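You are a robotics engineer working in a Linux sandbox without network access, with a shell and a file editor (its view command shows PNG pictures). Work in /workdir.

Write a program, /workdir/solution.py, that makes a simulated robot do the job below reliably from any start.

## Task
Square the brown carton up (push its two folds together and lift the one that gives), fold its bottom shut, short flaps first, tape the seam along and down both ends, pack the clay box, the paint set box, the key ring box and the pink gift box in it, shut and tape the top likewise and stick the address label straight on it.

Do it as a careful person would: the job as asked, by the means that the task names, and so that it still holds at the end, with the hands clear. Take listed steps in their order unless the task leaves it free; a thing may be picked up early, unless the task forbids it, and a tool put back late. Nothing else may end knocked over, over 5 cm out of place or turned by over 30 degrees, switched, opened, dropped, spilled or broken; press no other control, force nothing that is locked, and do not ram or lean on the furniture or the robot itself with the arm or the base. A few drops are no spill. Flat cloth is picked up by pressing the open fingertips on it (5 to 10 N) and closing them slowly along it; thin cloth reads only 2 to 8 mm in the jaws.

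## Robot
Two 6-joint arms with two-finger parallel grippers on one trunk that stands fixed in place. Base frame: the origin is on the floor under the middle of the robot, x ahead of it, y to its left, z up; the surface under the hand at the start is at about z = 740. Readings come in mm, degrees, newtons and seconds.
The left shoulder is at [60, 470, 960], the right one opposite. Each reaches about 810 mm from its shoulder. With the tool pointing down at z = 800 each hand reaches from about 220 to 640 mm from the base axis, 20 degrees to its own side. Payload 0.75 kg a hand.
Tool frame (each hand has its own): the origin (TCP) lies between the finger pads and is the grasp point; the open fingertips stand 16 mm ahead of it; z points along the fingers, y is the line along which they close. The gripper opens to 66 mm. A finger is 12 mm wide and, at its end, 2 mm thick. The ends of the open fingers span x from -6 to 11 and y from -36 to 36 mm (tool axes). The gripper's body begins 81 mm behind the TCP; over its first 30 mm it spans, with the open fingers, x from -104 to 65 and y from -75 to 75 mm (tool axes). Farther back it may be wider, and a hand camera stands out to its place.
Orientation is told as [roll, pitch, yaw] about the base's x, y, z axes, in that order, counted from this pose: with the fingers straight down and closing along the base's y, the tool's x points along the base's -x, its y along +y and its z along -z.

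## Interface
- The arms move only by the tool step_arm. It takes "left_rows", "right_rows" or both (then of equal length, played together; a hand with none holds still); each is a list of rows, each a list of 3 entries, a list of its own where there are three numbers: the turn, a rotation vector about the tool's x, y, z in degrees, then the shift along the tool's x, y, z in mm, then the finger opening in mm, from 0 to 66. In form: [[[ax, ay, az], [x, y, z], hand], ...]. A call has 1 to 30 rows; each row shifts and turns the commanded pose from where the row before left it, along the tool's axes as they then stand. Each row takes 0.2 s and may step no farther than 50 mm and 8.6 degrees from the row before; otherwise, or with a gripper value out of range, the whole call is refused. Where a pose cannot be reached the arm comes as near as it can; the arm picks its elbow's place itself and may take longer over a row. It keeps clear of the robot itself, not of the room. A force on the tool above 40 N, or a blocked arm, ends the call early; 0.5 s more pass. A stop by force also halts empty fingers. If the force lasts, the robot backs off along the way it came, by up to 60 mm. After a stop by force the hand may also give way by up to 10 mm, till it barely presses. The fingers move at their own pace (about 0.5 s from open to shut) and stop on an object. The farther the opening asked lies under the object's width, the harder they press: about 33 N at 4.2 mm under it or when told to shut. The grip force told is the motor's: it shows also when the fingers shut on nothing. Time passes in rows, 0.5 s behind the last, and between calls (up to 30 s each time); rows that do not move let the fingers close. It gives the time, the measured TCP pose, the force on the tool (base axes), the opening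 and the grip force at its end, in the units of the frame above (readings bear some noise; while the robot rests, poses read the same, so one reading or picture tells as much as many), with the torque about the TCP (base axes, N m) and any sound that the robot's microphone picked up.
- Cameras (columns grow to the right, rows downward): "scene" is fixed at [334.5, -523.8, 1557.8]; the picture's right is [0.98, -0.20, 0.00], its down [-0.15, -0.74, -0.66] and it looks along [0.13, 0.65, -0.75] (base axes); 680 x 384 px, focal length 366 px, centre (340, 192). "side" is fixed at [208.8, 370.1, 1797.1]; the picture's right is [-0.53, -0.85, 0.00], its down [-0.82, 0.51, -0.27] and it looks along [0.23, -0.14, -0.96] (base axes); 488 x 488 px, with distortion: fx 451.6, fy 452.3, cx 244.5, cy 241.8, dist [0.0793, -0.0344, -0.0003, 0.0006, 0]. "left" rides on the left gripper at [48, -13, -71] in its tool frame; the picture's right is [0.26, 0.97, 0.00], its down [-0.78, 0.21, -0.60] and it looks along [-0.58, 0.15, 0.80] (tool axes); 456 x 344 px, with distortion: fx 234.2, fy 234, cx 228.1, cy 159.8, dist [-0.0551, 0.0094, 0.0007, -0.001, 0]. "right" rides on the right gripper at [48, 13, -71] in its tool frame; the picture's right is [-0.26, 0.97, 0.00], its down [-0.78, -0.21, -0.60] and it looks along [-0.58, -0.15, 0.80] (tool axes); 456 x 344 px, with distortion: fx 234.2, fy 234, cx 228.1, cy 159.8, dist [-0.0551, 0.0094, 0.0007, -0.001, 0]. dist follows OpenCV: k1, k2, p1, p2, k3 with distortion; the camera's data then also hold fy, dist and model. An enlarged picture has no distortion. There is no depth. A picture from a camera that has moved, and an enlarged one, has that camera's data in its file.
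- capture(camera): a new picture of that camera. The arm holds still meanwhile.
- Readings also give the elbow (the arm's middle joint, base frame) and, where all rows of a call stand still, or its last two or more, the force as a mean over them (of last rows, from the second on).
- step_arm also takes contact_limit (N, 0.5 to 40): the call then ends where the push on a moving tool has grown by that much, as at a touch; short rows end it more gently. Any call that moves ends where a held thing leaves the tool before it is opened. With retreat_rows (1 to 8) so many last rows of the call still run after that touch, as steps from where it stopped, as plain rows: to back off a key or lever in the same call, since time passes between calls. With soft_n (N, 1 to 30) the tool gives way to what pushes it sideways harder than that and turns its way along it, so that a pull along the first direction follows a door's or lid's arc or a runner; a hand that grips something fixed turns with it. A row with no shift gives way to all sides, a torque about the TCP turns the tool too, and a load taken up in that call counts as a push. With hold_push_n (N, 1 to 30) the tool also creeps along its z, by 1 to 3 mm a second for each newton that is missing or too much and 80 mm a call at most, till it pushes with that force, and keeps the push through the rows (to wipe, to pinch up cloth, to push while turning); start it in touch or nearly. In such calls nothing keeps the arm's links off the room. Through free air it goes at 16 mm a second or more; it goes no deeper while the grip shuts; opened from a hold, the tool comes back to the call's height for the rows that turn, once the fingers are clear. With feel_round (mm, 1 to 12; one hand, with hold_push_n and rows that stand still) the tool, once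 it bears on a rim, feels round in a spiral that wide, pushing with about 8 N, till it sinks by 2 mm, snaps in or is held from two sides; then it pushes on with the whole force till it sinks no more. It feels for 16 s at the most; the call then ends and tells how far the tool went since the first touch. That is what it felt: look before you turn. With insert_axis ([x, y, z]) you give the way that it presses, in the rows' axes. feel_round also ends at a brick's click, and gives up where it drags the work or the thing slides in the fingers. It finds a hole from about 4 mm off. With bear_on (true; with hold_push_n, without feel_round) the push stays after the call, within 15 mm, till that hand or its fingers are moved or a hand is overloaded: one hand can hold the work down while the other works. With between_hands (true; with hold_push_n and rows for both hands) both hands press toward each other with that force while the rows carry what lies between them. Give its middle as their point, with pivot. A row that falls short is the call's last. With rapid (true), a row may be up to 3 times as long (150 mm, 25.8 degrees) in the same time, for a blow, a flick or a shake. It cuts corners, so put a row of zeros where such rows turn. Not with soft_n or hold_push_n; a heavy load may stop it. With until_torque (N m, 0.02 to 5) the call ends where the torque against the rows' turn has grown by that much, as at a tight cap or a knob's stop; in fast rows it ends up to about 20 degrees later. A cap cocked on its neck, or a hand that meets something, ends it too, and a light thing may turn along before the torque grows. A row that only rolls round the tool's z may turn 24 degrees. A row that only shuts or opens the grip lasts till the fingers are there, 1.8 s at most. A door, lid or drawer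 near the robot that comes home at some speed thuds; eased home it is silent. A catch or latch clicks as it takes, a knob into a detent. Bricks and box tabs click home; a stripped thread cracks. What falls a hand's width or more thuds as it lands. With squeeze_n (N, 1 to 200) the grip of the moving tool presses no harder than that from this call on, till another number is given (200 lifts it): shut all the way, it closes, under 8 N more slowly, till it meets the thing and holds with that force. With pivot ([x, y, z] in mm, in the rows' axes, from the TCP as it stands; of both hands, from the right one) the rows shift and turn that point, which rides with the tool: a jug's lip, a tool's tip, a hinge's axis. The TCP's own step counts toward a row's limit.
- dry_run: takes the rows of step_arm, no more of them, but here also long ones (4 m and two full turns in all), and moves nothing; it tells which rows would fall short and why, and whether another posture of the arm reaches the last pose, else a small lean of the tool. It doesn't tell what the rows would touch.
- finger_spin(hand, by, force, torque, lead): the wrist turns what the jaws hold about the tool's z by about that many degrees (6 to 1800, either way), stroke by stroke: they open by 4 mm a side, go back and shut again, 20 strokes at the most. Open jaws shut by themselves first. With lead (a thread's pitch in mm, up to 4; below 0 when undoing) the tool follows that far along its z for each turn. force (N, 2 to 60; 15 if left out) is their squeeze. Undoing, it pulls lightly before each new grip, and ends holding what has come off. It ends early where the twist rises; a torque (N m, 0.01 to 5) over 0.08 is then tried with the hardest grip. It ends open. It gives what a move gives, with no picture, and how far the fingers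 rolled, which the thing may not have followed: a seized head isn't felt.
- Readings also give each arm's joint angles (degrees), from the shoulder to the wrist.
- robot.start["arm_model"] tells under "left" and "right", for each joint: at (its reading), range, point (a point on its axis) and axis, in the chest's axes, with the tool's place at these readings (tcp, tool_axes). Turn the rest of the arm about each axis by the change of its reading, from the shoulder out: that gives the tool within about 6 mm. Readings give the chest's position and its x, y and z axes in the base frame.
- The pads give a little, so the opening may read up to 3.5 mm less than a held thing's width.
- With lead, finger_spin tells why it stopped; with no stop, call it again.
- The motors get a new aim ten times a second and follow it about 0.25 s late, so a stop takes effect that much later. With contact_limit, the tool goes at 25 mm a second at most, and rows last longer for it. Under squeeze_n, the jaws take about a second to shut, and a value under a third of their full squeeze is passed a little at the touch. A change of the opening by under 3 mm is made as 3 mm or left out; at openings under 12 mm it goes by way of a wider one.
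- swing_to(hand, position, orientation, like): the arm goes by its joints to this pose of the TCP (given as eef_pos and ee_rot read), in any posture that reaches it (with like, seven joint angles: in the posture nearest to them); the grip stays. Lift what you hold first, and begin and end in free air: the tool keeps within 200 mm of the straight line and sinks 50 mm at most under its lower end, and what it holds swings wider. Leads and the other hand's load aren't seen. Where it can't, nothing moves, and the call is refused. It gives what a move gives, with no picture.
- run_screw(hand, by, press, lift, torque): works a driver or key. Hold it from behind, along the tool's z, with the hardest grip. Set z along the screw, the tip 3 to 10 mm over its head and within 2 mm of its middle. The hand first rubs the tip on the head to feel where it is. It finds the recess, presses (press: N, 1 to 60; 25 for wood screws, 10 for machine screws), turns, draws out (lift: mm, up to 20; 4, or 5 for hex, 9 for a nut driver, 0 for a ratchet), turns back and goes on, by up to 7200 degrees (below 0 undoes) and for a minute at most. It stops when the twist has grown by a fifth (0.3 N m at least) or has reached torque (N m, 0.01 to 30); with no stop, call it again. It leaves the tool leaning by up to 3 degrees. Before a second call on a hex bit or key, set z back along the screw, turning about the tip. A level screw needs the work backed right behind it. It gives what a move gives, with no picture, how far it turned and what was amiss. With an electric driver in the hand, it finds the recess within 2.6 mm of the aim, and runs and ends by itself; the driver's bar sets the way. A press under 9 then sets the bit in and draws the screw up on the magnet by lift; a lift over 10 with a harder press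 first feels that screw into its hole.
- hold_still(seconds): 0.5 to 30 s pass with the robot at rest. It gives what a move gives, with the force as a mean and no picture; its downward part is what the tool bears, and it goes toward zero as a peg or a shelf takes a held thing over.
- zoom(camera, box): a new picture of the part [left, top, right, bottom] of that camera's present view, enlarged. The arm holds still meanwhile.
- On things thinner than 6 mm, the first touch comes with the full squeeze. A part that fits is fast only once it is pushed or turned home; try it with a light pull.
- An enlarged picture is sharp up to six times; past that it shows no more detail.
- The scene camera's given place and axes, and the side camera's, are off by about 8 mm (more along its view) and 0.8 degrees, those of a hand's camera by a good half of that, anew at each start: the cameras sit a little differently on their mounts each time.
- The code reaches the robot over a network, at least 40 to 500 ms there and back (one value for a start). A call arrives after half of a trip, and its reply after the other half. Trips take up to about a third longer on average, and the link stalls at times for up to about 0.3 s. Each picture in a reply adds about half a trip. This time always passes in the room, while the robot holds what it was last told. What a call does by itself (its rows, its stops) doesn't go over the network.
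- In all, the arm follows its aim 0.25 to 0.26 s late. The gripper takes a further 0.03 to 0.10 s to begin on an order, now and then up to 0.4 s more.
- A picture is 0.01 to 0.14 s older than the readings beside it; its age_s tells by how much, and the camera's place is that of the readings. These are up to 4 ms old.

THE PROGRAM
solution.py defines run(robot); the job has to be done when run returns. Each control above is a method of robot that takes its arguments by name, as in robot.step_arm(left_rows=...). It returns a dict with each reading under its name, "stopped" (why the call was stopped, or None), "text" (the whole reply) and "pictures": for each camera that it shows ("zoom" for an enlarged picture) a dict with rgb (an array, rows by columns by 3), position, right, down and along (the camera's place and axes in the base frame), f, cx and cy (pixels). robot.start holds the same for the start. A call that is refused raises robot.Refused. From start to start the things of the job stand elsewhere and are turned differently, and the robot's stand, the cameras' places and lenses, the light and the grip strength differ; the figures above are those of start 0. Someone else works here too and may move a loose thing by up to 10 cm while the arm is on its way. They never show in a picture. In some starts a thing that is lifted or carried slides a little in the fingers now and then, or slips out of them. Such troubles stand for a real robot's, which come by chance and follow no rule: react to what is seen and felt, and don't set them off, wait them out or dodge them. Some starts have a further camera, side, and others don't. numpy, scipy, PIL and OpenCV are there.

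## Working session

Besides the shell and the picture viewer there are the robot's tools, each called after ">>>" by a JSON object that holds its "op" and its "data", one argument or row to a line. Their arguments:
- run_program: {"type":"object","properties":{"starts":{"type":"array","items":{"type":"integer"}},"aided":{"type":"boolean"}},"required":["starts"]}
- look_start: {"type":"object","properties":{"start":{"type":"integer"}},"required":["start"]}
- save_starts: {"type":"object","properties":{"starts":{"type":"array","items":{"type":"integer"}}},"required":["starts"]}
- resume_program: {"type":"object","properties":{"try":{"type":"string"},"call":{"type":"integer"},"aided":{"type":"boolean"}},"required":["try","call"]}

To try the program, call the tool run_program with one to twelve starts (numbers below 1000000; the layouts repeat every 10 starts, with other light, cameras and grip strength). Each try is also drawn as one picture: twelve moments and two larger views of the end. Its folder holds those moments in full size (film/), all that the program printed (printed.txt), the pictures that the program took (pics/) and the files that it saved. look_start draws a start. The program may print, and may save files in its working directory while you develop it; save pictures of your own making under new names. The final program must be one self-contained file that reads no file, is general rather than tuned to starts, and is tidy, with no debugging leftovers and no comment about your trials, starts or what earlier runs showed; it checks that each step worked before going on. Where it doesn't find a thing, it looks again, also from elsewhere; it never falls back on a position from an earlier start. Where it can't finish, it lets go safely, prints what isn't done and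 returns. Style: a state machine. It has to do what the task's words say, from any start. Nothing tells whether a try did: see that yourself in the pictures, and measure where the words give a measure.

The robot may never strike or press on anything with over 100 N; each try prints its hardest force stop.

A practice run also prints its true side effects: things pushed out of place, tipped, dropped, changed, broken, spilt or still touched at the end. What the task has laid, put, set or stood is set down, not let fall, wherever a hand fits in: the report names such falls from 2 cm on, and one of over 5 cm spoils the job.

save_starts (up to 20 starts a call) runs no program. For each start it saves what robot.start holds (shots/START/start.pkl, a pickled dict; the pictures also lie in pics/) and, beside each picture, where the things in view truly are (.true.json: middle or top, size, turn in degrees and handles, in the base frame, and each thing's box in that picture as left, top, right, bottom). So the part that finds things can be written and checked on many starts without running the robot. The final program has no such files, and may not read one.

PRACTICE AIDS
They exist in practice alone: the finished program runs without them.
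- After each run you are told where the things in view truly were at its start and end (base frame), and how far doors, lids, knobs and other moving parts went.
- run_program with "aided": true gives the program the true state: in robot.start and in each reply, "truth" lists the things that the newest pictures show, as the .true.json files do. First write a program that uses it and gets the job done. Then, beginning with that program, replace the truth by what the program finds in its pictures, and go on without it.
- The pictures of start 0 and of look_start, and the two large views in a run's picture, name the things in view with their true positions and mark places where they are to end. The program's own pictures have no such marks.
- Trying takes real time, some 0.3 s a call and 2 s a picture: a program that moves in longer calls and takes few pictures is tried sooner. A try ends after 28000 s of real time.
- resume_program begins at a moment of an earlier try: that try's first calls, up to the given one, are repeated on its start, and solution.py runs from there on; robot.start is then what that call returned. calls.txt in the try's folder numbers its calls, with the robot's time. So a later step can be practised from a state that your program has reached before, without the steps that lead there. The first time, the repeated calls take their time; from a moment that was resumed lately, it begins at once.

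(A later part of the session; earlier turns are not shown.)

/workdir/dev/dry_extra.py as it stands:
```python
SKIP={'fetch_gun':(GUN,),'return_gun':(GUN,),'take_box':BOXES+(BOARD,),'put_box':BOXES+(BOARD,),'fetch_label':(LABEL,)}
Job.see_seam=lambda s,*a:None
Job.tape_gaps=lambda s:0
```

```bash
cd /workdir; cat dev/src/b_arm.py dev/src/c_plan.py; cat dev/wrap.py dev/wrap2.py
```

```text
# ----------------------------------------------------------------------------------------------------- control

SOFTNESS = vec(.75, .17, .11, .5, .4, 4.)  # degrees that a joint gives per N m
STICTION = vec(.08, .72, .28, .08, .14, .12)  # degrees that a moving joint trails its command
STAND_EDGE, WRIST_FLOOR = 255, 903.5  # behind this x, the robot takes its wrists no lower than this z
NO_LOAD, EMPTY = (0., ZERO), np.zeros((0, 4))


class Arm:
    """One arm in true coordinates. Its commands lead the aim by what weight, push and friction will take away."""

    def __init__(self, side, reply):
        self.side = side
        self.offset = np.zeros(6)  # true joint angles less the readings
        self.seat = np.zeros(6)  # how far its base is turned and shifted
        self.load = NO_LOAD  # kg, and its centre in the tool frame
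        self.spot = TIP  # where the push acts, tool frame
        self.held = EMPTY  # balls round what the hand carries, tool frame
        self.jaw = 66.
        self.read(reply)
        self.adopt()

    def read(self, reply):
        self.reading = np.delete(np.array(reply[self.side + '_joint angles'], float), 2)
        self.opening = reply[self.side + '_opening']

    @property
    def q(self):
        return self.reading + self.offset

    @property
    def pose(self):
        return self.at(self.q)

    @property
    def has_dropped(self):
        return len(self.held) and self.opening < 15

    def at(self, q):
        return seated(self.side, forward(self.side, q), self.seat)

    def point(self, spot):
        return self.pose.p + self.pose.R @ spot

    def adopt(self):
        """Take the place where the arm is for its aim; its command is then known only roughly."""
        self.posture, self.way, self.bias = self.q, np.zeros(6), np.zeros(6)
        self.aim = self.pose.having(jaw=self.jaw, push=ZERO)
        self.command, self.adrift = self.lead(), True

    def torques(self):
        axes, elbow, wrist, R = chain(self.side, self.posture)
        shoulder, p = SHOULDER[self.side], wrist + R[:, 2] * HAND
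        pivots = np.array([shoulder, shoulder, elbow, wrist, wrist, wrist])
        masses = ((.79, shoulder + (elbow - shoulder) * .67, 2), (.32, elbow + (wrist - elbow) * .35, 3),
                  (.41, elbow + (wrist - elbow) * .85, 4), (.665, wrist + R[:, 2] * 90.5, 6),
                  (self.load[0], p + R @ self.load[1], 6))
        torque = -(axes * np.cross(p + R @ self.spot - pivots, self.aim.push)).sum(1)
        for mass, centre, joints in masses:
            torque[:joints] += (axes * np.cross(centre - pivots, -Z * 9.81 * mass)).sum(1)[:joints]
        return torque / 1000

    def lead(self):
        q = self.posture - self.offset - SOFTNESS * self.torques() + STICTION * self.way + self.bias
        pose = forward(self.side, q)
        wrist = pose.p - pose.R[:, 2] * HAND
        return pose.shifted(Z * max(0, WRIST_FLOOR - wrist[2]) * (wrist[0] < STAND_EDGE))

    def pressing(self, way):
        """The force with which the hand presses in a level direction, told by how far the first joint gives."""
        lever = MIRROR[self.side] * np.cross(self.point(self.spot) - SHOULDER[self.side], way)[2] / 1000
        return self.aim.push @ way - (self.q - self.posture)[0] / SOFTNESS[0] / lever

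    def postures(self, pose, bent=None, margin=0):
        return [q for q in inverse(self.side, seated(self.side, pose, self.seat, back=True))
                if joint_margin(q - self.offset) > margin and (bent is None or q[4] * bent > 0)]

    def solve(self, pose, near=None):
        postures = self.postures(pose)
        if not postures:
            raise Unreachable(f'the {self.side} hand cannot reach {pose.p.round()}')
        return nearest(postures, self.posture if near is None else near)

    def check(self, path):
        q = self.posture
        for pose in path:
            q, before = self.solve(pose, q), q
            if np.abs(q - before).max() > 40:
                raise Unreachable(f'the {self.side} wrist would flip at {pose.p.round()}')

    def row(self, pose):
        """The step_arm row that moves the aim on to this pose."""
        q = self.solve(pose)
        self.way = np.clip(self.way + (q - self.posture) / .12, -1, 1)
        self.posture, self.aim, self.jaw = q, pose, pose.jaw
        old, new = self.command, self.lead()
        turn, shift = rotvec(old.R.T @ new.R), old.R.T @ (new.p - old.p)
        turn *= min(1, 8.5 / (norm(turn) + 1e-9))
        shift *= min(1, 49.5 / (norm(shift) + 1e-9))
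        self.command = Pose(old.p + old.R @ shift, old.R @ from_rotvec(turn))
        return [turn.round(4).tolist(), shift.round(3).tolist(), float(pose.jaw)]

    def line(self, poses, step, turn, start=None):
        """Poses, one a row, along straight lines through the given ones."""
        path, a = [], start or self.aim
        for b in poses:
            b = filled(b, a)
            path += between(a, b, rows_between(a, b, step, turn))
            a = b
        return path


def filled(pose, before):
    return pose.having(jaw=before.jaw if pose.jaw is None else pose.jaw,
                       push=before.push if pose.push is None else pose.push)


def rows_between(a, b, step, turn):
    return max(1, math.ceil(max(norm(b.p - a.p) / step, norm(rotvec(b.R @ a.R.T)) / turn, norm(b.push - a.push) / 5)))


def between(a, b, rows):
    v = rotvec(b.R @ a.R.T)
    return [Pose(a.p + (b.p - a.p) * k, from_rotvec(v * k) @ a.R, b.jaw, a.push + (b.push - a.push) * k)
            for k in np.arange(1, rows + 1) / rows]


class Arms:
    """Both arms, moved through the robot's calls."""

    def __init__(self, robot):
        self.robot = robot
        self.reply = robot.start
        self.arm = {side: Arm(side, robot.start) for side in SIDES}
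        self.left, self.right = self.arm[LEFT], self.arm[RIGHT]

    def call(self, name, **arguments):
        try:
            reply = getattr(self.robot, name)(**arguments)
        except self.robot.Refused as refusal:
            raise Unreachable(f'{name} was refused: {refusal}') from None
        if 'time_s' in reply:
            self.reply = reply
            for arm in self.arm.values():
                arm.read(reply)
            if reply['stopped'] or 'out of reach' in reply['text']:
                for arm in self.arm.values():
                    arm.adopt()
                raise Stopped(reply['stopped'] or 'out of reach')
        return reply

    def heard(self, sound):
        return any(sound in line.split('heard')[1] for line in self.reply['text'].split('\n') if 'heard' in line)

    def play(self, paths, **options):
        for side, path in paths.items():
            self.arm[side].check(path)
        count = max(map(len, paths.values()))
        for first in range(0, count, 30):
            rows = range(first, min(count, first + 30))
            self.call('step_arm', **options, **{side + '_rows': [self.arm[side].row(path[min(i, len(path) - 1)])
                                                                for i in rows] for side, path in paths.items()})

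    def move(self, side, *poses, step=20, turn=6, **options):
        self.play({side: self.arm[side].line(poses, step, turn)}, **options)

    def move_both(self, *pairs, step=20, turn=6, **options):
        """Both hands pass each pair of poses (left, right) at the same time."""
        paths, last = {LEFT: [], RIGHT: []}, (self.left.aim, self.right.aim)
        for pair in pairs:
            pair = [filled(b, a) for a, b in zip(last, pair)]
            rows = max(rows_between(a, b, step, turn) for a, b in zip(last, pair))
            for side, a, b in zip(SIDES, last, pair):
                paths[side] += between(a, b, rows)
            last = pair
        self.play(paths, **options)

    def shift(self, side, *shifts, **options):
        """Move on by each shift in turn, without pushing."""
        aim = self.arm[side].aim.having(push=ZERO)
        self.move(side, *[aim.shifted(total) for total in np.cumsum(shifts, 0)], **options)

    def grip(self, side, jaw, **options):
        self.play({side: [self.arm[side].aim.having(jaw=jaw)] * 3}, **options)

    def swing(self, side, q):
        """Go by the joints to a posture. This also tells the robot the whole command anew."""
        arm = self.arm[side]
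        arm.way, arm.bias = np.clip((q - arm.q) / 2, -1, 1), np.zeros(6)
        arm.posture, arm.aim = q, arm.at(q).having(jaw=arm.jaw, push=ZERO)
        arm.command = arm.lead()
        rpy = Rotation.from_matrix(arm.command.R @ DOWN).as_euler('xyz', degrees=True)
        try:
            self.call('swing_to', hand=side, position=arm.command.p.round(2).tolist(),
                      orientation=rpy.round(3).tolist(), like=np.insert(q - arm.offset, 2, 0).round(1).tolist())
        except Unreachable:
            arm.adopt()
            raise
        arm.adrift = False

    def settle(self, *sides, within=1.2):
        """Take up what is left between aim and reading while the hands are in free air."""
        for _ in range(3):
            astray = [self.arm[side] for side in sides if norm(self.arm[side].pose.p - self.arm[side].aim.p) > within]
            if not astray:
                return
            for arm in astray:
                error = arm.posture - arm.q
                off = np.abs(error) > vec(.08, .1, .1, .25, .25, .5)
                arm.bias[off] += .8 * error[off]
                arm.way[off] = np.sign(error[off])
            self.play({arm.side: [arm.aim] for arm in astray})


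# ---------------------------------------------------------------------------------------------------- planning

TABLE = 740.
STAND = Block((0, 0, 435), (400, 1400, 800))
ROOM = [Block((1000, 0, TABLE - 40), (1600, 1600, 80)), STAND,
        Block((755, 350, 873), (230, 420, 270)), Block((500, 780, 1000), (2000, 260, 2000))]


def lattice(low, high, step=14):
    """Points on the edges of a block."""
    ticks = [np.linspace(a, b, int((b - a) / step) + 2) for a, b in zip(low, high)]
    points = np.stack(np.meshgrid(*ticks), -1).reshape(-1, 3)
    return points[((points == low) | (points == high)).sum(1) >= 2]


FINGER = np.array([(x, y, 16 - length) for length in (0, 8, 16, 26, 36, 48, 61, 74, 88) for k in [min(1, length / 62)]
                   for x in np.linspace(-6 - 20 * k, 6 + 28 * k, 3) for y in (0, 2 + 27 * k)])
PALM = np.vstack([lattice((-30, -76, -100), (22, 76, -72)), lattice((-104, -27, -135), (-30, 27, -88)),
                  lattice((38, -25, -87), (62, 25, -61)), lattice((-35, -35, -225), (38, 35, -100), 22)])


def fingers(jaw):
    return [(FINGER + Y * jaw / 2) * vec(1, sign, 1) for sign in (1, -1)]


def clearance(pose, blocks, behind=0):
    """Least distance of the blocks from the hand, leaving out the first `behind` mm of the fingers."""
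    points = np.vstack(fingers(pose.jaw) + [PALM])
    points = points[points[:, 2] <= 16 - behind] @ pose.R.T + pose.p
    return min(block.distance(points).min() for block in blocks)


def arm_balls(side, q, jaw, held):
    """Centres and radii of balls that wrap an arm and what it holds, and its wrist."""
    _, elbow, wrist, R = chain(side, q)
    hand = [(2 * k, sign * (jaw / 2 + 1 + 4.2 * k), 12 - 19 * k, 7 + 7.5 * k)
            for sign in (-1, 1) for k in (0, .5, 1, 1.7, 2.4, 3.2)]
    hand += [(-4, y, -88, 29) for y in (-56, -28, 0, 28, 56)] + [(0, 0, z, 44) for z in (-125, -165, -205)]
    hand += [(-80, 0, -112, 36), (-48, 0, -108, 33), (50, -10, -74, 22), (50, 10, -74, 22)]
    hand = np.vstack([hand, held])
    links = np.vstack([np.linspace(wrist, elbow, 8)[1:], np.linspace(elbow, SHOULDER[side], 7)[1:-1]])
    centres = np.vstack([(hand[:, :3] + Z * HAND) @ R.T + wrist, links])
    return centres, np.append(hand[:, 3], np.full(len(links), 42.)), wrist


class Space:
    """The joint space of one arm among blocks and the other arm."""

    def __init__(self, arm, other, blocks, jaw):
        self.arm, self.jaw = arm, jaw
        self.other = arm_balls(other.side, other.posture, other.jaw, other.held)
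        self.centres, self.turns, self.halves = (np.array([getattr(b, k) for b in blocks])
                                                 for k in ('centre', 'R', 'half'))

    def room(self, q):
        centres, radii, wrist = arm_balls(self.arm.side, q, self.jaw, self.arm.held)
        over_stand = wrist[0] < STAND_EDGE + 10 and wrist[2] < WRIST_FLOOR + 8
        if joint_margin(q - self.arm.offset) < 2 or not 20 < q[2] < 170 or abs(q[4]) < 12 or over_stand:
            return -1e3
        d = np.abs((centres - self.centres[:, None]) @ self.turns) - self.halves[:, None]
        d = norm(np.maximum(d, 0), axis=-1) + np.minimum(d.max(-1), 0)
        apart = norm(centres[:, None] - self.other[0], axis=-1) - self.other[1] - 10
        return min((d - radii).min(), (apart - radii[:, None]).min())

    def way(self, start, end, gap=22):
        """Postures from start to end with free straight moves between them, found by two random trees."""
        ends = [(q, self.room(q)) for q in (start, end)]

        def free(a, b):
            steps = np.linspace(a, b, 2 + int(np.abs(b - a) @ vec(10, 10, 7, 4, 4, 2) / 22))[1:]
            return all(self.room(q) > min([gap] + [room - 2 + np.abs(q - e).max() * (.8 if room > -1e3 else 60)
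                                                   for e, room in ends])
                       for k in (4, 2, 6, 0, 1, 3, 5, 7) for q in steps[k::8])

        def branch(tree, q):
            return min(tree, key=lambda way: np.abs(way[-1] - q).sum())

        if free(start, end):
            return [start, end]
        random, trees = np.random.default_rng(0), [[[start]], [[end]]]
        for i in range(1500):
            q = start + (end - start) * random.random() - vec(0, 12, 6, 0, 0, 0)
            q += random.normal(size=6) * vec(14, 18, 22, 16, 18, 16) * (1 + i / 300)
            mine = branch(trees[i % 2], q)
            q = mine[-1] + (q - mine[-1]) * min(1, (6 + 30 * random.random()) / np.abs(q - mine[-1]).max())
            if not free(mine[-1], q):
                continue
            trees[i % 2].append(mine + [q])
            theirs = branch(trees[1 - i % 2], q)
            if free(q, theirs[-1]):
                way = (mine + [q] + theirs[::-1])[::-1 if i % 2 else 1]
                kept = [0]
                while kept[-1] < len(way) - 1:
                    j = kept[-1]
                    kept.append(next(k for k in range(len(way) - 1, j, -1) if k == j + 1 or free(way[j], way[k])))
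                return [way[k] for k in kept]
        raise Unreachable(f'no free way for the {self.arm.side} arm')


def joint_path(arm, way, jaw, step=42, turn=7.5):
    """Poses, one a row, along straight lines in joint space."""
    path = []
    for a, b in zip(way, way[1:]):
        probes = [arm.at(q) for q in np.linspace(a, b, 9)]
        rows = 8 * max(max(norm(u.p - v.p) / step, norm(rotvec(u.R.T @ v.R)) / turn) for u, v in zip(probes, probes[1:]))
        rows = math.ceil(max(rows, np.abs(b - a).max() / 12, 1))
        path += [arm.at(q).having(jaw=jaw, push=ZERO) for q in np.linspace(a, b, rows + 1)[1:]]
    return path




# ---- development wrapper ----
import pickle, os, sys, glob, time, traceback, io
np.set_printoptions(precision=1, suppress=True, linewidth=220)
class _U(pickle.Unpickler):
    def find_class(s, m, n): return globals()[n] if m == '_sol' else super().find_class(m, n)
import types
_m = types.ModuleType('_sol'); sys.modules['_sol'] = _m
for _k, _v in list(globals().items()):
    if isinstance(_v, (type, types.FunctionType)) and getattr(_v, '__module__', None) == globals().get('__name__', 'builtins') or _k in ('Pose', 'Fit', 'Edges'):
        _v.__module__ = '_sol'; setattr(_m, _k, _v)
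_D = dict(n=0, truth={}, seen=[], state='', k=0, t=0)
_log = open('log.txt', 'a')
def log(*a): print(_D['n'], *a, file=_log, flush=True)
_call = Arms.call
def _dev_call(s, name, **kw):
    _D['n'] += 1
    try: r = _call(s, name, **kw)
    except Trouble as e:
        log('!!', name, type(e).__name__, e, [(a.side[0], a.pose.p) for a in s.arm.values()]); _notes(s.reply); raise
    if 'time_s' in r: _D['t'] = r['time_s']; _notes(r)
    if r.get('pictures'):
        _D['pic'] = list(r['pictures'].values())[0]; _D['seen'] = r.get('truth', [])
        for t in _D['seen']: _D['truth'][t['name']] = t
    return r
def _notes(r):
    for ln in r['text'].split('\n'):
        if not ln.startswith(('left_', 'right_', 'time_s', 'chest', 'stops so far', 'head pan', 'right joints', 'left joints')) and ln != r['stopped']: log('  NOTE', ln[:200])
Arms.call = _dev_call
_prepared = Rig.prepared
def _dev_prepared(s, view):
    v = _prepared(s, view); v.n = _D['n']
    if "pic" in _D and "DRY" not in os.environ:
        p = dict(_D['pic']); p['rgb'] = cv2.imencode('.png', p['rgb'])[1]
        with open('views.pkl', 'ab') as f:
            pickle.dump(dict(n=_D['n'], state=_D['state'], camera=v.camera, pic=p, pose=tuple(v.pose[:2]), blind=cv2.imencode('.png', v.blind)[1], truth=_D['seen'],
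                             reply={k: x for k, x in s.reply.items() if k not in ('pictures', 'truth', 'text', 'arm_model')}, tool={h: tuple(a.pose[:2]) for h, a in s.arm.items()}), f)
    return v
Rig.prepared = _dev_prepared
def rep(rig, tag, *hs):
    for h in hs or SIDES:
        a = rig.arm[h]; log(tag, h[0], 'p', a.pose.p, 'err', a.pose.p-a.aim.p, 'F', rig.reply[h+'_force'], 'o', a.opening, 'q', a.q.round())

# ---- development driver ----
def _cart(c): return np.round(c.numbers, 1)
def _truth(*names):
    out = []
    for t in _D['seen']:
        n = t['name']
        if n == 'brown carton': out.append(f"C{t['centre']} y{t['yaw']} t{t['tilt']}")
        elif n.startswith('brown carton') and t.get('now'): out.append(''.join(w[0] for w in n.replace('back', 'Back').split()[2:])+'=%d' % t['now'])
        elif any(k in n for k in names) and 'centre' in t: out.append(f"{n[:9]}{t['centre']} y{t.get('yaw')} t{t.get('tilt')}")
    return ' '.join(out)
_fit = fit
def fit(views, model, x, *a, **k):
    r = _fit(views, model, x, *a, **k); log('   fit', len(views), r.x[:8], 'doubt', r.doubt[:4], 'share %.2f' % r.share, r.count); return r
_see = Job.see_carton
def _dev_see(s, *a, **k):
    try: return _see(s, *a, **k)
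    finally: log('   truth', _truth())
Job.see_carton = _dev_see
_note = Job.note
def _dev_note(s, name, x):
    t = _D['truth'].get({GUN: 'red tape gun', BOARD: 'order ware board'}.get(name, name), {}); log('   note', name, x, t.get('centre'), t.get('yaw')); return _note(s, name, x)
Job.note = _dev_note
_part = Job.part_walls
def _dev_part(s):
    try: _part(s)
    finally: log('   table_error', s.table_error)
Job.part_walls = _dev_part
_play = Arms.play
SLOW = {}
def _dev_play(s, paths, **k):
    n = SLOW.get(_D['state']); f = sys._getframe(1)
    if n and f.f_code.co_name != 'go_posture' and not k:
        count = max(map(len, paths.values()))
        for i in range(0, count, n):
            _dev_play1(s, {h: p[min(i, len(p)-1):i+n] for h, p in paths.items()})
            for cam in s.fixed: s.picture(cam) if cam == 'scene' else None
            log('      ', _truth()); s.close_ups(s.carton.block.centre+Z*80, 420)
    else: _dev_play1(s, paths, **k)
def _dev_play1(s, paths, **k):
    try: return _play(s, paths, **k)
    finally:
        f = sys._getframe(1); names = []
        while f and f.f_code.co_name not in (_D['state'], 'part_walls', 'press_wall', 'fold_long_flaps'): names.append(f.f_code.co_name); f = f.f_back
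        if 'go_posture' not in names:
            log('  L%d' % (f.f_lineno if f else 0), *['%s e%s o%.1f F%s q%s' % (h[0], (s.arm[h].pose.p-s.arm[h].aim.p), s.arm[h].opening, np.round(s.reply[h+'_force']).astype(int), s.arm[h].q[[2, 4]].round().astype(int)) for h in paths])
Arms.play = _dev_play

STATES = 'calibrate survey slide square stand_up true_up crease shut fetch_gun tape_first_end tape_seam tape_last_end return_gun inspect_tape flip spread take_box put_box fetch_label see_label lay_label press_label recover'.split()
_gaps = Job.tape_gaps
def _dev_gaps(s):
    g = _gaps(s); log('   gaps', g); return g
Job.tape_gaps = _dev_gaps
def _save(job, state):
    d = {k: (('M', v.__name__) if isinstance(v, types.MethodType) else v) for k, v in job.__dict__.items() if k not in ('robot', 'reply', 'fixed')}
    pickle.dump((d, state, {k: v for k, v in _D.items() if k != 'pic'}), open('ck_%d_%s_%.1f.pkl' % (_D['n'], state, _D['t']), 'wb'))
def _begin(robot):
    if robot.start.get('time_s', 0) > 0:
        job = Job.__new__(Job); job.robot = robot; job.reply = robot.start; job.__dict__.update({k: v for k, v in Job(type('R', (), dict(start=pickle.load(open(glob.glob('/workdir/runs/*/start.pkl')[0], 'rb'))))).__dict__.items() if k not in ('robot', 'reply')})
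        fs = [f for f in sorted(glob.glob('/workdir/runs/*/ck_*_*.pkl'), key=os.path.getmtime) if abs(float(f.split('_')[-1][:-4])-robot.start['time_s']) < 4]
        def _miss(f):
            try: a = pickle.load(open(f, 'rb'))[0]['arm']
            except Exception: return 1e9
            return sum(np.abs(a[h].reading-np.delete(robot.start[h+'_joint angles'], 2)).sum() for h in SIDES)+abs(float(f.split('_')[-1][:-4])-robot.start['time_s'])*.3
        fs = sorted(fs, key=lambda f: -_miss(f))
        d, state, D = pickle.load(open(fs[-1], 'rb')); _D.update(D); log('resumed', fs[-1])
        job.__dict__.update({k: getattr(job, v[1]) if isinstance(v, tuple) and len(v) == 2 and isinstance(v[0], str) and v[0] == 'M' else v for k, v in d.items()})
        if 'fixed' not in d: job.fixed = {n: View(n, p) for n, p in pickle.load(open(_D['start'], 'rb'))['pictures'].items() if n not in SIDES}
        else: _D['start'] = sorted(glob.glob('/workdir/runs/*_' + os.path.dirname(fs[-1]).split('_')[-1] + '/start.pkl'))[-1]
        if 'packed' in d: job.unpacked = [b for b in BOXES if b not in d['packed']]
        job.state = getattr(job, {'pack': 'take_box'}.get(state, state)); return job
    job = Job(robot); pickle.dump(dict(robot.start), open('start.pkl', 'wb')); _D['start'] = os.path.abspath('start.pkl')
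    return job
class _Halt(Exception): pass
def _hook(name):
    f = getattr(Job, name)
    def g(s):
        _D['state'] = name; log('STATE', name, 't', _D['t'], 'tries', s.tries)
        if _D['n']: _save(s, name)
        if name == STOP or (name, s.carton and s.carton.stance) == STOP or _D.get('fails', 0) > MAXFAIL: raise _Halt
        try: return f(s)
        except Exception as e:
            log('FAILED', name, repr(e), traceback.format_exc().split('\n')[-8:] if not isinstance(e, Trouble) else ''); _D['fails'] = _D.get('fails', 0)+1
            raise
    g.__name__ = name; setattr(Job, name, g)
import re
for _n in STATES: _hook(_n)
MAXFAIL = 3
def run(robot):
    job = _begin(robot); _D['fails'] = 0
    try: job.run()
    except _Halt: pass
    except Exception as e: print('CRASH', repr(e)[:200]); log(traceback.format_exc())
    try:
        for cam in job.fixed: job.picture(cam); log('END', _truth('box', 'label', 'gun'))
        if job.carton: job.close_ups(job.carton.block.centre, 520)
    except Exception as e: log(repr(e))
    print('ended in', _D['state'])
STOP = None
def _true_grasp(s):
    t = _D['truth'].get('red tape gun')
    if not t or 'DRY' in os.environ: return None
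    hand = s.right.pose; v = hand.R.T@(vec(*t['centre'])-vec(*t['handles'][0]))
    sl = math.degrees(math.atan2(v[0], v[2])); give = math.degrees(math.atan2(-v[1], math.hypot(v[0], v[2])))-10.25
    G = Grasp(sl, 0, 0, give).gun.R; nip = G.T@(NIP-(hand.R.T@(vec(*t['centre'])-hand.p)-G@vec(48.5, 17, 0)))
    return vec(sl, nip[0], nip[2], give, nip[1])
_see_grasp = Job.see_grasp
def _dev_see_grasp(s, *a):
    _see_grasp(s, *a); s.picture(RIGHT); t = _true_grasp(s); log('   grasp', np.array(s.grasp), 'true', t, 'o', s.right.opening, 'grip', s.reply['right_grip_force'])
    if TRUE_GRASP and t is not None: s.hold_gun(Grasp(*t[:3]))
Job.see_grasp = _dev_see_grasp
TRUE_GRASP = TRUE_ROLLER = False
_roll = Job.roll
def _dev_roll(s, *a, **k):
    _roll(s, *a, **k); c = s.carton; r = s.right.point(s.right.spot)-c.centre
    rip = 'RIP'*s.heard('rip'); tr = ''; reply = s.reply
    if TRUE_ROLLER and 'DRY' not in os.environ and (norm(s.right.aim.push) > 3 or len(a) > 2):
        s.picture('scene'); t = _true_grasp(s); G = Grasp(*t[:4]); p = s.right.point(G.point(ROLLER)+G.gun.R@(-Y*t[4]))-c.centre
        T = _D['truth']; a_, b_ = (vec(*T['brown carton %s wall' % k]['centre'])-c.centre for k in ('left', 'right'))
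        seam = np.interp(p@c.t, (b_@c.t, a_@c.t), (b_@c.w, a_@c.w)); seen = {t['name'] for t in _D['seen']}
        tr = 'TRUE s %.0f w %.0f z %.0f sl %.1f give %.1f slid %.0f' % (p@c.t-(a_+b_)@c.t/2, p@c.w-seam, p[2]-c.top, t[0], t[3], t[1])
        tr += ' seam %.0f,%.0f ds %.0f' % (b_@c.w, a_@c.w, (a_+b_)@c.t/2)+''.join(' !'+k[-9:-5] for k in ('red tape gun', 'brown carton left wall', 'brown carton right wall') if k not in seen)
    s.reply = reply
    if 'DRY' not in os.environ: log('      roller s %.0f w %.0f z %.0f' % (r@c.t, r@c.w, r[2]-c.top), 'aim', np.array(a[-1][:3], float), 'push %.1f F %.1f' % (norm(s.right.aim.push), abs(s.right.pressing(c.t))), 'give %.1f' % s.grasp.give, 'dq', (s.right.q-s.right.posture)[[0, 1, 5]], 'o', s.right.opening, tr, rip)
Job.roll = _dev_roll
```

```bash
cd /workdir; cat dev/src/a_geo.py; sed -n 1,400p dev/src/d_see.py | grep -n "class Carton" -A95; cat dev/dry2.py; grep -n "fit 4\|truth C" runs/107_start44/log.txt | tail -12
```

```text
"""Square, shut, tape, pack and label a carton with two arms.

The job is a state machine (class Job). It stands on four layers: geometry, a controller for the soft arms,
a planner for moves through free air, and vision that fits the outlines of known shapes to the pictures.
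Lengths are in mm, angles in degrees, forces in newtons; vectors are in the base frame unless said otherwise.
"""
import math
from collections import Counter
from contextlib import suppress
from typing import NamedTuple

import cv2
import numpy as np
from scipy.spatial.transform import Rotation

# ---------------------------------------------------------------------------------------------------- geometry

X, Y, Z = np.eye(3)
ZERO = np.zeros(3)
DOWN = np.diag([-1., 1., -1.])
TIP = np.array([0., 0., 16.])
norm = np.linalg.norm


def vec(*values):
    return np.array(values, float)


def sin(angle):
    return math.sin(math.radians(angle))


def cos(angle):
    return math.cos(math.radians(angle))


def unit(v):
    return v / norm(v)


def heading(v):
    return math.degrees(math.atan2(v[1], v[0]))


def wrapped(angle, period=360):
    return (angle + period / 2) % period - period / 2


def from_rotvec(v):
    return cv2.Rodrigues(np.radians(np.asarray(v, float)))[0]


def rotvec(R):
    return np.degrees(Rotation.from_matrix(R).as_rotvec())


def rot(axis, angle):
    return from_rotvec(unit(axis) * angle)


def axes_zx(z, x):
    """Tool axes with z as given and x as near as may be to the given one."""
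    z = unit(z)
    x = unit(x - z * (x @ z))
    return np.column_stack([x, np.cross(z, x), z])


def axes_zy(z, y):
    return axes_zx(z, np.cross(y, z))


def leaning(way, angle):
    """Direction of fingers that point down from a hand which leans toward `way`."""
    return -Z * cos(angle) - way * sin(angle)


class Pose(NamedTuple):
    """An aim for a hand. `jaw` and `push` (the force to press with) stay as they were if left out."""
    p: np.ndarray
    R: np.ndarray
    jaw: float = None
    push: np.ndarray = None

    def shifted(self, by):
        return self._replace(p=self.p + by)

    def having(self, **changes):
        return self._replace(**changes)


def placed(point, R, jaw=None, push=None, spot=TIP):
    """The pose that brings `spot` (tool frame) to `point`."""
    return Pose(point - R @ spot, R, jaw, push)


class Block:
    def __init__(self, centre, size, yaw=0.):
        self.centre, self.half, self.R = np.asarray(centre, float), np.asarray(size, float) / 2, rot(Z, yaw)

    def distance(self, points):
        d = np.abs((points - self.centre) @ self.R) - self.half
        return norm(np.maximum(d, 0), axis=-1) + np.minimum(d.max(-1), 0)


class Trouble(Exception):
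    """A step did not go as planned; the job looks again and may repeat it."""


class Stopped(Trouble):
    """The robot ended a move early."""


class Unreachable(Trouble):
    """No posture or no free way leads to a pose."""


# -------------------------------------------------------------------------------------------------- kinematics

SIDES = LEFT, RIGHT = 'left', 'right'
OTHER = {LEFT: RIGHT, RIGHT: LEFT}
MIRROR = {LEFT: -1., RIGHT: 1.}
SHOULDER = {LEFT: vec(60, 470, 960), RIGHT: vec(60, -470, 960)}
UPPER_ARM, FOREARM, HAND, BEND = 305.9, 300., 199.8, 11.31
LIMITS = np.array([[-175, 175], [-104, 70], [2, 178], [-175, 175], [-105, 126], [-175, 175]], float)
FLANGE = np.array([[0, 0, 1], [0, 1, 0], [-1, 0, 0]], float)


def chain(side, q):
    """The six joint axes, the elbow, the wrist and the tool's axes."""
    m = MIRROR[side]
    base = from_rotvec((0, 0, m * q[0]))
    elbow = SHOULDER[side] + base @ vec(sin(q[1] + BEND), 0, cos(q[1] + BEND)) * UPPER_ARM
    fore = base @ from_rotvec((0, q[1] + q[2] - 90, 0))
    rolled = fore @ from_rotvec((m * q[3], 0, 0))
    R = rolled @ from_rotvec((0, q[4], 0)) @ from_rotvec((m * q[5], 0, 0)) @ FLANGE
    axes = np.array([m * Z, base[:, 1], base[:, 1], m * fore[:, 0], rolled[:, 1], m * R[:, 2]])
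    return axes, elbow, elbow + fore[:, 0] * FOREARM, R


def forward(side, q):
    _, _, wrist, R = chain(side, q)
    return Pose(wrist + R[:, 2] * HAND, R)


def seated(side, pose, seat, back=False):
    """The pose as it comes out with the arm's base turned and shifted by six numbers, or the way back from that."""
    R, shoulder = from_rotvec(seat[:3]), SHOULDER[side]
    if back:
        return pose.having(p=shoulder + R.T @ (pose.p - shoulder - seat[3:]), R=R.T @ pose.R)
    return pose.having(p=shoulder + seat[3:] + R @ (pose.p - shoulder), R=R @ pose.R)


def inverse(side, pose):
    """The two elbow-up postures of a pose, the wrist bent either way; none if it is out of reach."""
    m = MIRROR[side]
    w = pose.p - pose.R[:, 2] * HAND - SHOULDER[side]
    d = norm(w)
    if not 60 < d < UPPER_ARM + FOREARM - .5:
        return []
    lift = math.degrees(math.acos((UPPER_ARM ** 2 + d ** 2 - FOREARM ** 2) / (2 * UPPER_ARM * d)))
    knee = math.degrees(math.acos((UPPER_ARM ** 2 + FOREARM ** 2 - d ** 2) / (2 * UPPER_ARM * FOREARM)))
    q2, q3 = heading((w[2], norm(w[:2]))) - lift - BEND, 180 - knee + BEND
    M = (from_rotvec((0, 0, heading(w))) @ from_rotvec((0, q2 + q3 - 90, 0))).T @ pose.R @ FLANGE.T
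    q5 = math.degrees(math.acos(min(1, max(-1, M[0, 0]))))
    return [vec(m * heading(w), q2, q3, m * heading((-g * M[2, 0], g * M[1, 0])), g * q5,
                m * heading((g * M[0, 2], g * M[0, 1]))) for g in (1, -1)]


def joint_margin(q):
    return np.minimum(q - LIMITS[:, 0], LIMITS[:, 1] - q).min()


def nearest(postures, q):
    return min(postures, key=lambda other: np.abs(other - q).sum())


236:class Carton:
237-    """Where the carton is and how it is folded.
238-
239-    x, y: the middle of its plan or, while it lies, of the wall that it lies on. t points along its length to the left
240-    end, w across it to the back. The flaps are the upper ones (left, back, right, front), folded inward."""
241-
242-    def __init__(self, stance, x, y, heading, skew=90., *flaps):
243-        self.stance, self.heading, self.skew, self.flaps = stance, heading, skew, flaps or (0, 0, 0, 0)
244-        self.numbers = vec(x, y, heading, skew, *self.flaps)
245-        self.centre, self.t, self.w = vec(x, y, 0), rot(Z, heading) @ X, rot(Z, heading) @ -Y
246-        if stance != LYING:
247-            self.short_hinge, self.long_hinge = (WAIST[stance] + hinge for hinge in HINGES)
248-            self.top = self.long_hinge + 2
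249-
250-    def point(self, s, w, z):
251-        return self.centre + self.t * s + self.w * w + Z * z
252-
253-    def folded(self, *flaps, skew=None):
254-        return Carton(self.stance, *self.numbers[:3], skew or self.skew, *flaps)
255-
256-    def toward(self, other, share):
257-        return Carton(self.stance, *(self.numbers + (other.numbers - self.numbers) * share))
258-
259-    @property
260-    def shape(self):
261-        if self.stance == LYING:
262-            return posed(tube(self.skew), self.point(0, 0, TABLE + CARD), np.column_stack([self.t, -Z, -self.w]))
263-        origin = self.point(WIDTH / 2 * cos(self.skew), -WIDTH / 2 * sin(self.skew), WAIST[self.stance])
264-        return posed(tube(self.skew, self.flaps, [90 * (self.stance == UPRIGHT)] * 4), origin, rot(Z, self.heading))
265-
266-    @property
267-    def block(self):
268-        return bounds(self.shape, self.heading)
269-
270-
271-def bounds(shape, yaw):
272-    """The upright block round a shape, down to the table."""
273-    corners = (shape[:, :1] + CORNERS @ shape[:, 1:]).reshape(-1, 3) @ rot(Z, yaw)
274-    low, high = np.append(corners[:, :2].min(0), TABLE), corners.max(0)
275-    return Block(rot(Z, yaw) @ (low + high) / 2, high - low, yaw)
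276-
277-
278-def lying_carton(x):
279-    return Carton(LYING, *x).shape
280-
281-
282-def green_over(view):
283-    return view.green - (view.red + view.blue) / 2
284-
285-
286-def blue(view):
287-    return ramp(view.blue - view.red, .03, .11)
288-
289-
290-def green(view):
291-    return ramp(green_over(view), .025, .07)
292-
293-
294-def pink(view):
295-    warm = view.red - view.blue
296-    return ramp(-green_over(view) - .2 * warm, .015, .04) * ramp(warm, 0, .04)
297-
298-
299-def red(view):
300-    return ramp(view.red - view.green - .6 * (view.green - view.blue), .12, .26)
301-
302-
303-def white(view):
304-    return ramp(view.light / view.ground, 1.2, 1.6) * ramp(-np.abs(green_over(view)), -.05, -.03) * (1 - blue(view))
305-
306-
307-def white_and_orange(view):
308-    warm = view.red - view.blue
309-    return np.maximum(white(view), ramp(-green_over(view), .01, .035) * ramp(warm, .17, .22) * (1 - pink(view)))
310-
311-
312-def brightness(view):
313-    return view.light
314-
315-
316-def warmth(view):
317-    return np.where(view.light < 22, np.nan, view.red - view.blue)
318-
319-
320-def amber(view):
321-    return ramp(warmth(view), .23, .31)
322-
323-
324-def disc(centre, radius, thickness=1):
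325-    bar = [solid((-radius, -.2 * radius, -thickness), (radius, .2 * radius, 0))]
326-    return np.vstack([posed(bar, centre, rot(Z, angle)) for angle in np.arange(0, 180, 22.5)])
327-
328-
329-def box(size):
330-    return np.array([solid(vec(*size) * vec(-.5, -.5, 0), vec(*size) * vec(.5, .5, 1))])
331-
"""kinematic dry run with a perfect fake robot and true places"""
import sys,pickle,os,json,glob,numpy as np
os.environ['DRY']='1'; os.makedirs('/tmp/dry',exist_ok=True); os.chdir('/tmp/dry'); open('log.txt','w')
exec(open('/workdir/solution.py').read())
st=pickle.load(open(f'/workdir/shots/{sys.argv[1]}/start.pkl','rb')); TR={}
for f in glob.glob(f'/workdir/runs/089_start{sys.argv[1]}/views.pkl'):
    with open(f,'rb') as f:
        try:
            while 1: TR.update({t['name']:t for t in pickle.load(f)['truth']})
        except EOFError: pass
class Fake:
    start=st
    class Refused(Exception): pass
M={}; SKIP={}
def _fake(s,name,**kw):
    _D['n']+=1
    for h,a in s.arm.items(): a.reading=a.posture-a.offset; a.opening=a.jaw
    return dict(st,text='',stopped=None)
Arms.call=_fake
_row=Arm.row
def _dry_row(s,pose):
    r=_row(s,pose); q=s.posture; f=sys._getframe(1); names=[]
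    line=0
    while f: names.append(f.f_code.co_name); line=f.f_lineno if f.f_code.co_name==_D['state'] else line; job=f.f_locals.get("job"); f=f.f_back if not job else None
    if 'go_posture' not in names:
        m=M.setdefault((_D['state'],s.side),{}); at='@%d %s'%(line,np.round(pose.p).astype(int))
        def low(k,v,n=''): m[k]=min(m.get(k,(1e9,'')),(round(v),n+at))
        low('q3',q[2]); low('q5',abs(q[4])); low('joint',joint_margin(q))
        for n,b in list(job.obstacles.items())+[('room%d'%i,b) for i,b in enumerate(ROOM[1:])]:
            if n!=CARTON and n not in SKIP.get(_D['state'],()): low('room',clearance(pose,[b]),n)
        c,rad,w=arm_balls(s.side,q,s.jaw,s.held); o=job.arm[OTHER[s.side]]; c2,r2,_=arm_balls(o.side,o.posture,o.jaw,o.held)
        if 'move_both' not in names: low('other',(norm(c[:,None]-c2,axis=-1)-rad[:,None]-r2).min())
        if w[0]<265: low('wrist',w[2])
    return r
Arm.row=_dry_row
def check(c,t): pass
Rig.picture=lambda s,c:None
Rig.close_ups=lambda s,p,z:[]
def true_place(name):
    t=TR[{GUN:'red tape gun',BOARD:'order ware board'}.get(name,name)]; O=vec(*t['centre']); yaw=t['yaw']+(90 if name in(LABEL,BOARD) else 0)
    if name==GUN: O=O-rot(Z,yaw)@vec(48.5,17,0)
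    return vec(O[0],O[1],yaw,KINDS[name].height)
def locate(views,name,near,reach): return Fit(true_place(name),np.zeros(4),1,999)
def search(views,model,starts,*a): return starts[0]
def fit(views,model,x,*a,**k): return Fit(np.array(x),np.zeros(8),1,999)
def _cal(s):
    t=TR['brown carton']; s.obstacles={'things':Block((500,0,780),(500,1300,90))}; s.park(*SIDES); s.expect(Carton(LYING,*t['centre'][:2],t['yaw']+180,2)); return s.survey
Job.calibrate=_cal
_ex=Job.expect
def _dry_ex(s,c,*o): log('   expect',c.stance,c.numbers); _ex(s,c,*o)
Job.expect=_dry_ex
_save=lambda *a:None
if os.path.exists('/workdir/dev/dry_extra.py'): exec(open('/workdir/dev/dry_extra.py').read())
t0=time.time(); run(Fake)
LOW=dict(q3=45,q5=20,joint=12,room=10,other=5,wrist=912)
for k,m in M.items():
    bad=[f'{a} {b[0]} {b[1]};' for a,b in m.items() if b[0]<LOW[a] or len(sys.argv)>2]
    if bad: print(' ',*k,*bad)
print(sys.argv[1],'calls',_D['n'],'cpu',round(time.time()-t0))
43:100    fit 4 [394.    0.1  89.8  71.8   0.    0.    0.    0. ] doubt [0.2 0.3 0.1 0.1] share 0.63 406
44:100    truth C[392.0, -1.0, 742.0] y-90.0 t0 Bw=106 lw=73 rw=73
53:115    fit 4 [424.2  88.6 106.7  67.7   0.    0.    0.    0. ] doubt [0.5 1.1 0.2 0.7] share 0.15 102
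54:115    fit 4 [389.   37.1 107.9  72.8   2.3   1.3  -0.3   0.4] doubt [0.3 0.3 0.2 0.2] share 0.67 519
55:115    truth C[309.0, 35.0, 866.0] y-72.0 t90 fbf=0 Bbf=0 lw=72 rw=72 Bw=107
60:126    fit 4 [380.4  28.7 109.7  84.1   2.1   1.    0.1  -2.5] doubt [0.2 0.3 0.1 0.2] share 0.66 501
61:126    truth C[304.0, 10.0, 866.0] y-70.0 t90 lbf=0 fbf=-1 rbf=0 Bbf=0 lw=84 rw=84 Bw=95
68:138    fit 4 [421.2 -33.  138.4  88.6 100.    0.6 105.4  -1.3] doubt [0.2 0.2 0.1 0.2] share 0.70 565
69:138    truth C[367.0, -90.0, 866.0] y-41.0 t90 fbf=-1 Bbf=-1 lbf=101 rbf=101 lw=88 Bw=91 rw=88 ftf=0
76:149    truth C[365.0, -93.0, 866.0] y-40.0 t90 fbf=90 rbf=101 Bbf=46 lbf=101 rw=87 Bw=92 lw=87 ftf=0
208:261    fit 4 [418.2 -39.5 139.9  87.7 100.   82.6 100.   70.3] doubt [0.2 0.2 0.2 0.3] share 0.67 418
209:261    truth C[364.0, -96.0, 866.0] y-39.0 t90 lbf=102 fbf=90 Bbf=90 lw=87 rbf=101 Bw=92 rw=87 ftf=1
```

```bash
cd /workdir; for d in runs/105_* runs/107_*; do awk -v d=$d '/STATE/{st=$3} st=="shut" && /fit [0-9]/{gsub(/doubt.*/,""); printf "%s %s\n", (d), $0} st=="tape_last_end" && /L[0-9]+ r/{match($0,/q\[.*\]/); q=substr($0,RSTART+2,3)+0; if(m==""||q<m)m=q} /STATE return_gun/{print d, "minq3", m; m=""}' $d/log.txt; done | sed 's/runs\///; s/  */ /g' | awk '{ if ($2=="minq3") print "   ->", $3; else printf "%s %s %s %s %s| ", $1, $5,$6,$7,$8 }' | sed 's/\[//g' | cut -c1-150
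```

```text
105_start34 421.8 -39.7 139.2 88.1| 105_start34 422.1 -39.5 139.7 87.9|    -> 75
105_start34 423.1 -38.1 140.1 92.7| 105_start34 423.8 -37.2 139.8 93.|    -> 84
105_start35 421.9 -33.1 140.7 88.2| 105_start35 421.5 -33.1 141.7 87.|    -> 76
105_start35 423.7 -35.6 139.7 91.7| 105_start35 425.5 -33.2 139.7 92.4|    -> 
105_start35 426.6 -33. 139.1 92.9| 105_start35 426. -33.1 139.2 92.6| 105_start36 420. -33.4 139.8 87.6| 105_start36 419.8 -34. 140.1 87.4|    -> 74
105_start36 419.6 -36.2 139.9 87.1| 105_start36 419.7 -35.7 139.8 87.2|    -> 76
105_start36 421.6 -35.4 140.3 92.8| 105_start36 424.6 -32. 140.1 92.7|    -> 83
105_start37 420.3 -33.8 138.4 88.8| 105_start37 419.6 -35.4 138.7 88.4|    -> 73
105_start37 420.1 -38. 139.6 87.4| 105_start37 420.2 -38.2 138.8 88.|    -> 74
105_start37 420.4 -39.2 139.3 87.5| 105_start37 420.5 -39.1 138.8 88.|    -> 75
105_start37 421.4 -42.3 139.2 87.6| 105_start37 422.3 -41.7 138.8 87.9|    -> 73
105_start40 419.3 -34.7 141. 87.1| 105_start40 388.4 -72.5 142.4 85.1| 105_start40 388.1 -71.8 142.4 86.1| 105_start40 387.6 -71.9 142.8 86.2|    -> 
105_start40 415.2 35.8 116.1 87.2| 105_start40 415.2 36.1 116. 87.3| 105_start41 424.2 -32.5 138.8 88.5| 105_start41 425.2 -31.2 139.9 87.5|    -> 72
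105_start41 422. -32.3 139.4 92.7| 105_start41 425.3 -28.8 139.7 92.5|    -> 78
105_start42 420.3 -39.4 138.8 88.9| 105_start42 419.9 -40.2 140. 88.5|    -> 78
105_start42 424.7 -43.8 139.8 87.4| 105_start42 424.6 -44.4 139.4 87.8|    -> 75
105_start43 419. -42.4 140.4 88.5| 105_start43 418.1 -44.2 140.3 88.3|    -> 79
105_start43 422.9 -44.7 140.2 93.2| 105_start43 424.2 -44.5 139.8 93.2|    -> 86
105_start48 420.3 -30. 139.7 87.6| 105_start48 420.4 -28.1 140.2 86.4|    -> 69
105_start48 420.8 -34.1 140.1 91.9| 105_start48 423.4 -32.9 139.8 92.8|    -> 81
105_start49 417.5 -31. 140.7 87.2| 105_start49 416.7 -31.6 141.5 86.1|    -> 74
105_start49 423.4 -38.7 139.5 92.4| 105_start49 424.6 -38.3 139.2 92.7|    -> 81
107_start36 419.8 -31.2 140.2 87.4| 107_start36 417.6 -32.9 141.1 87.2|    -> 75
107_start37 420.1 -30.4 137.6 89.| 107_start37 414.8 -35.4 139.9 89.3|    -> 78
107_start40 420.1 -31.4 138.4 87.2| 107_start40 416.7 -34.4 139.3 87.1| 107_start40 413.3 -29.6 136.8 87.1| 107_start40 398.2 -46.1 134.9 87.| 107_sta
107_start45 425.8 -36.5 140.5 88.4| 107_start45 426.4 -36. 140.2 88.9| 107_start45 422.5 -41.9 142.5 86.1| 107_start45 423.2 -40.9 143.6 87.3|    -> 8
107_start47 424.6 -40.6 139.4 88.1| 107_start47 422.7 -41.7 141.5 88.2|    -> 79
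107_start53 419. -41.1 139.7 87.8| 107_start53 414.9 -43.6 140.8 88.1|    -> 81
```

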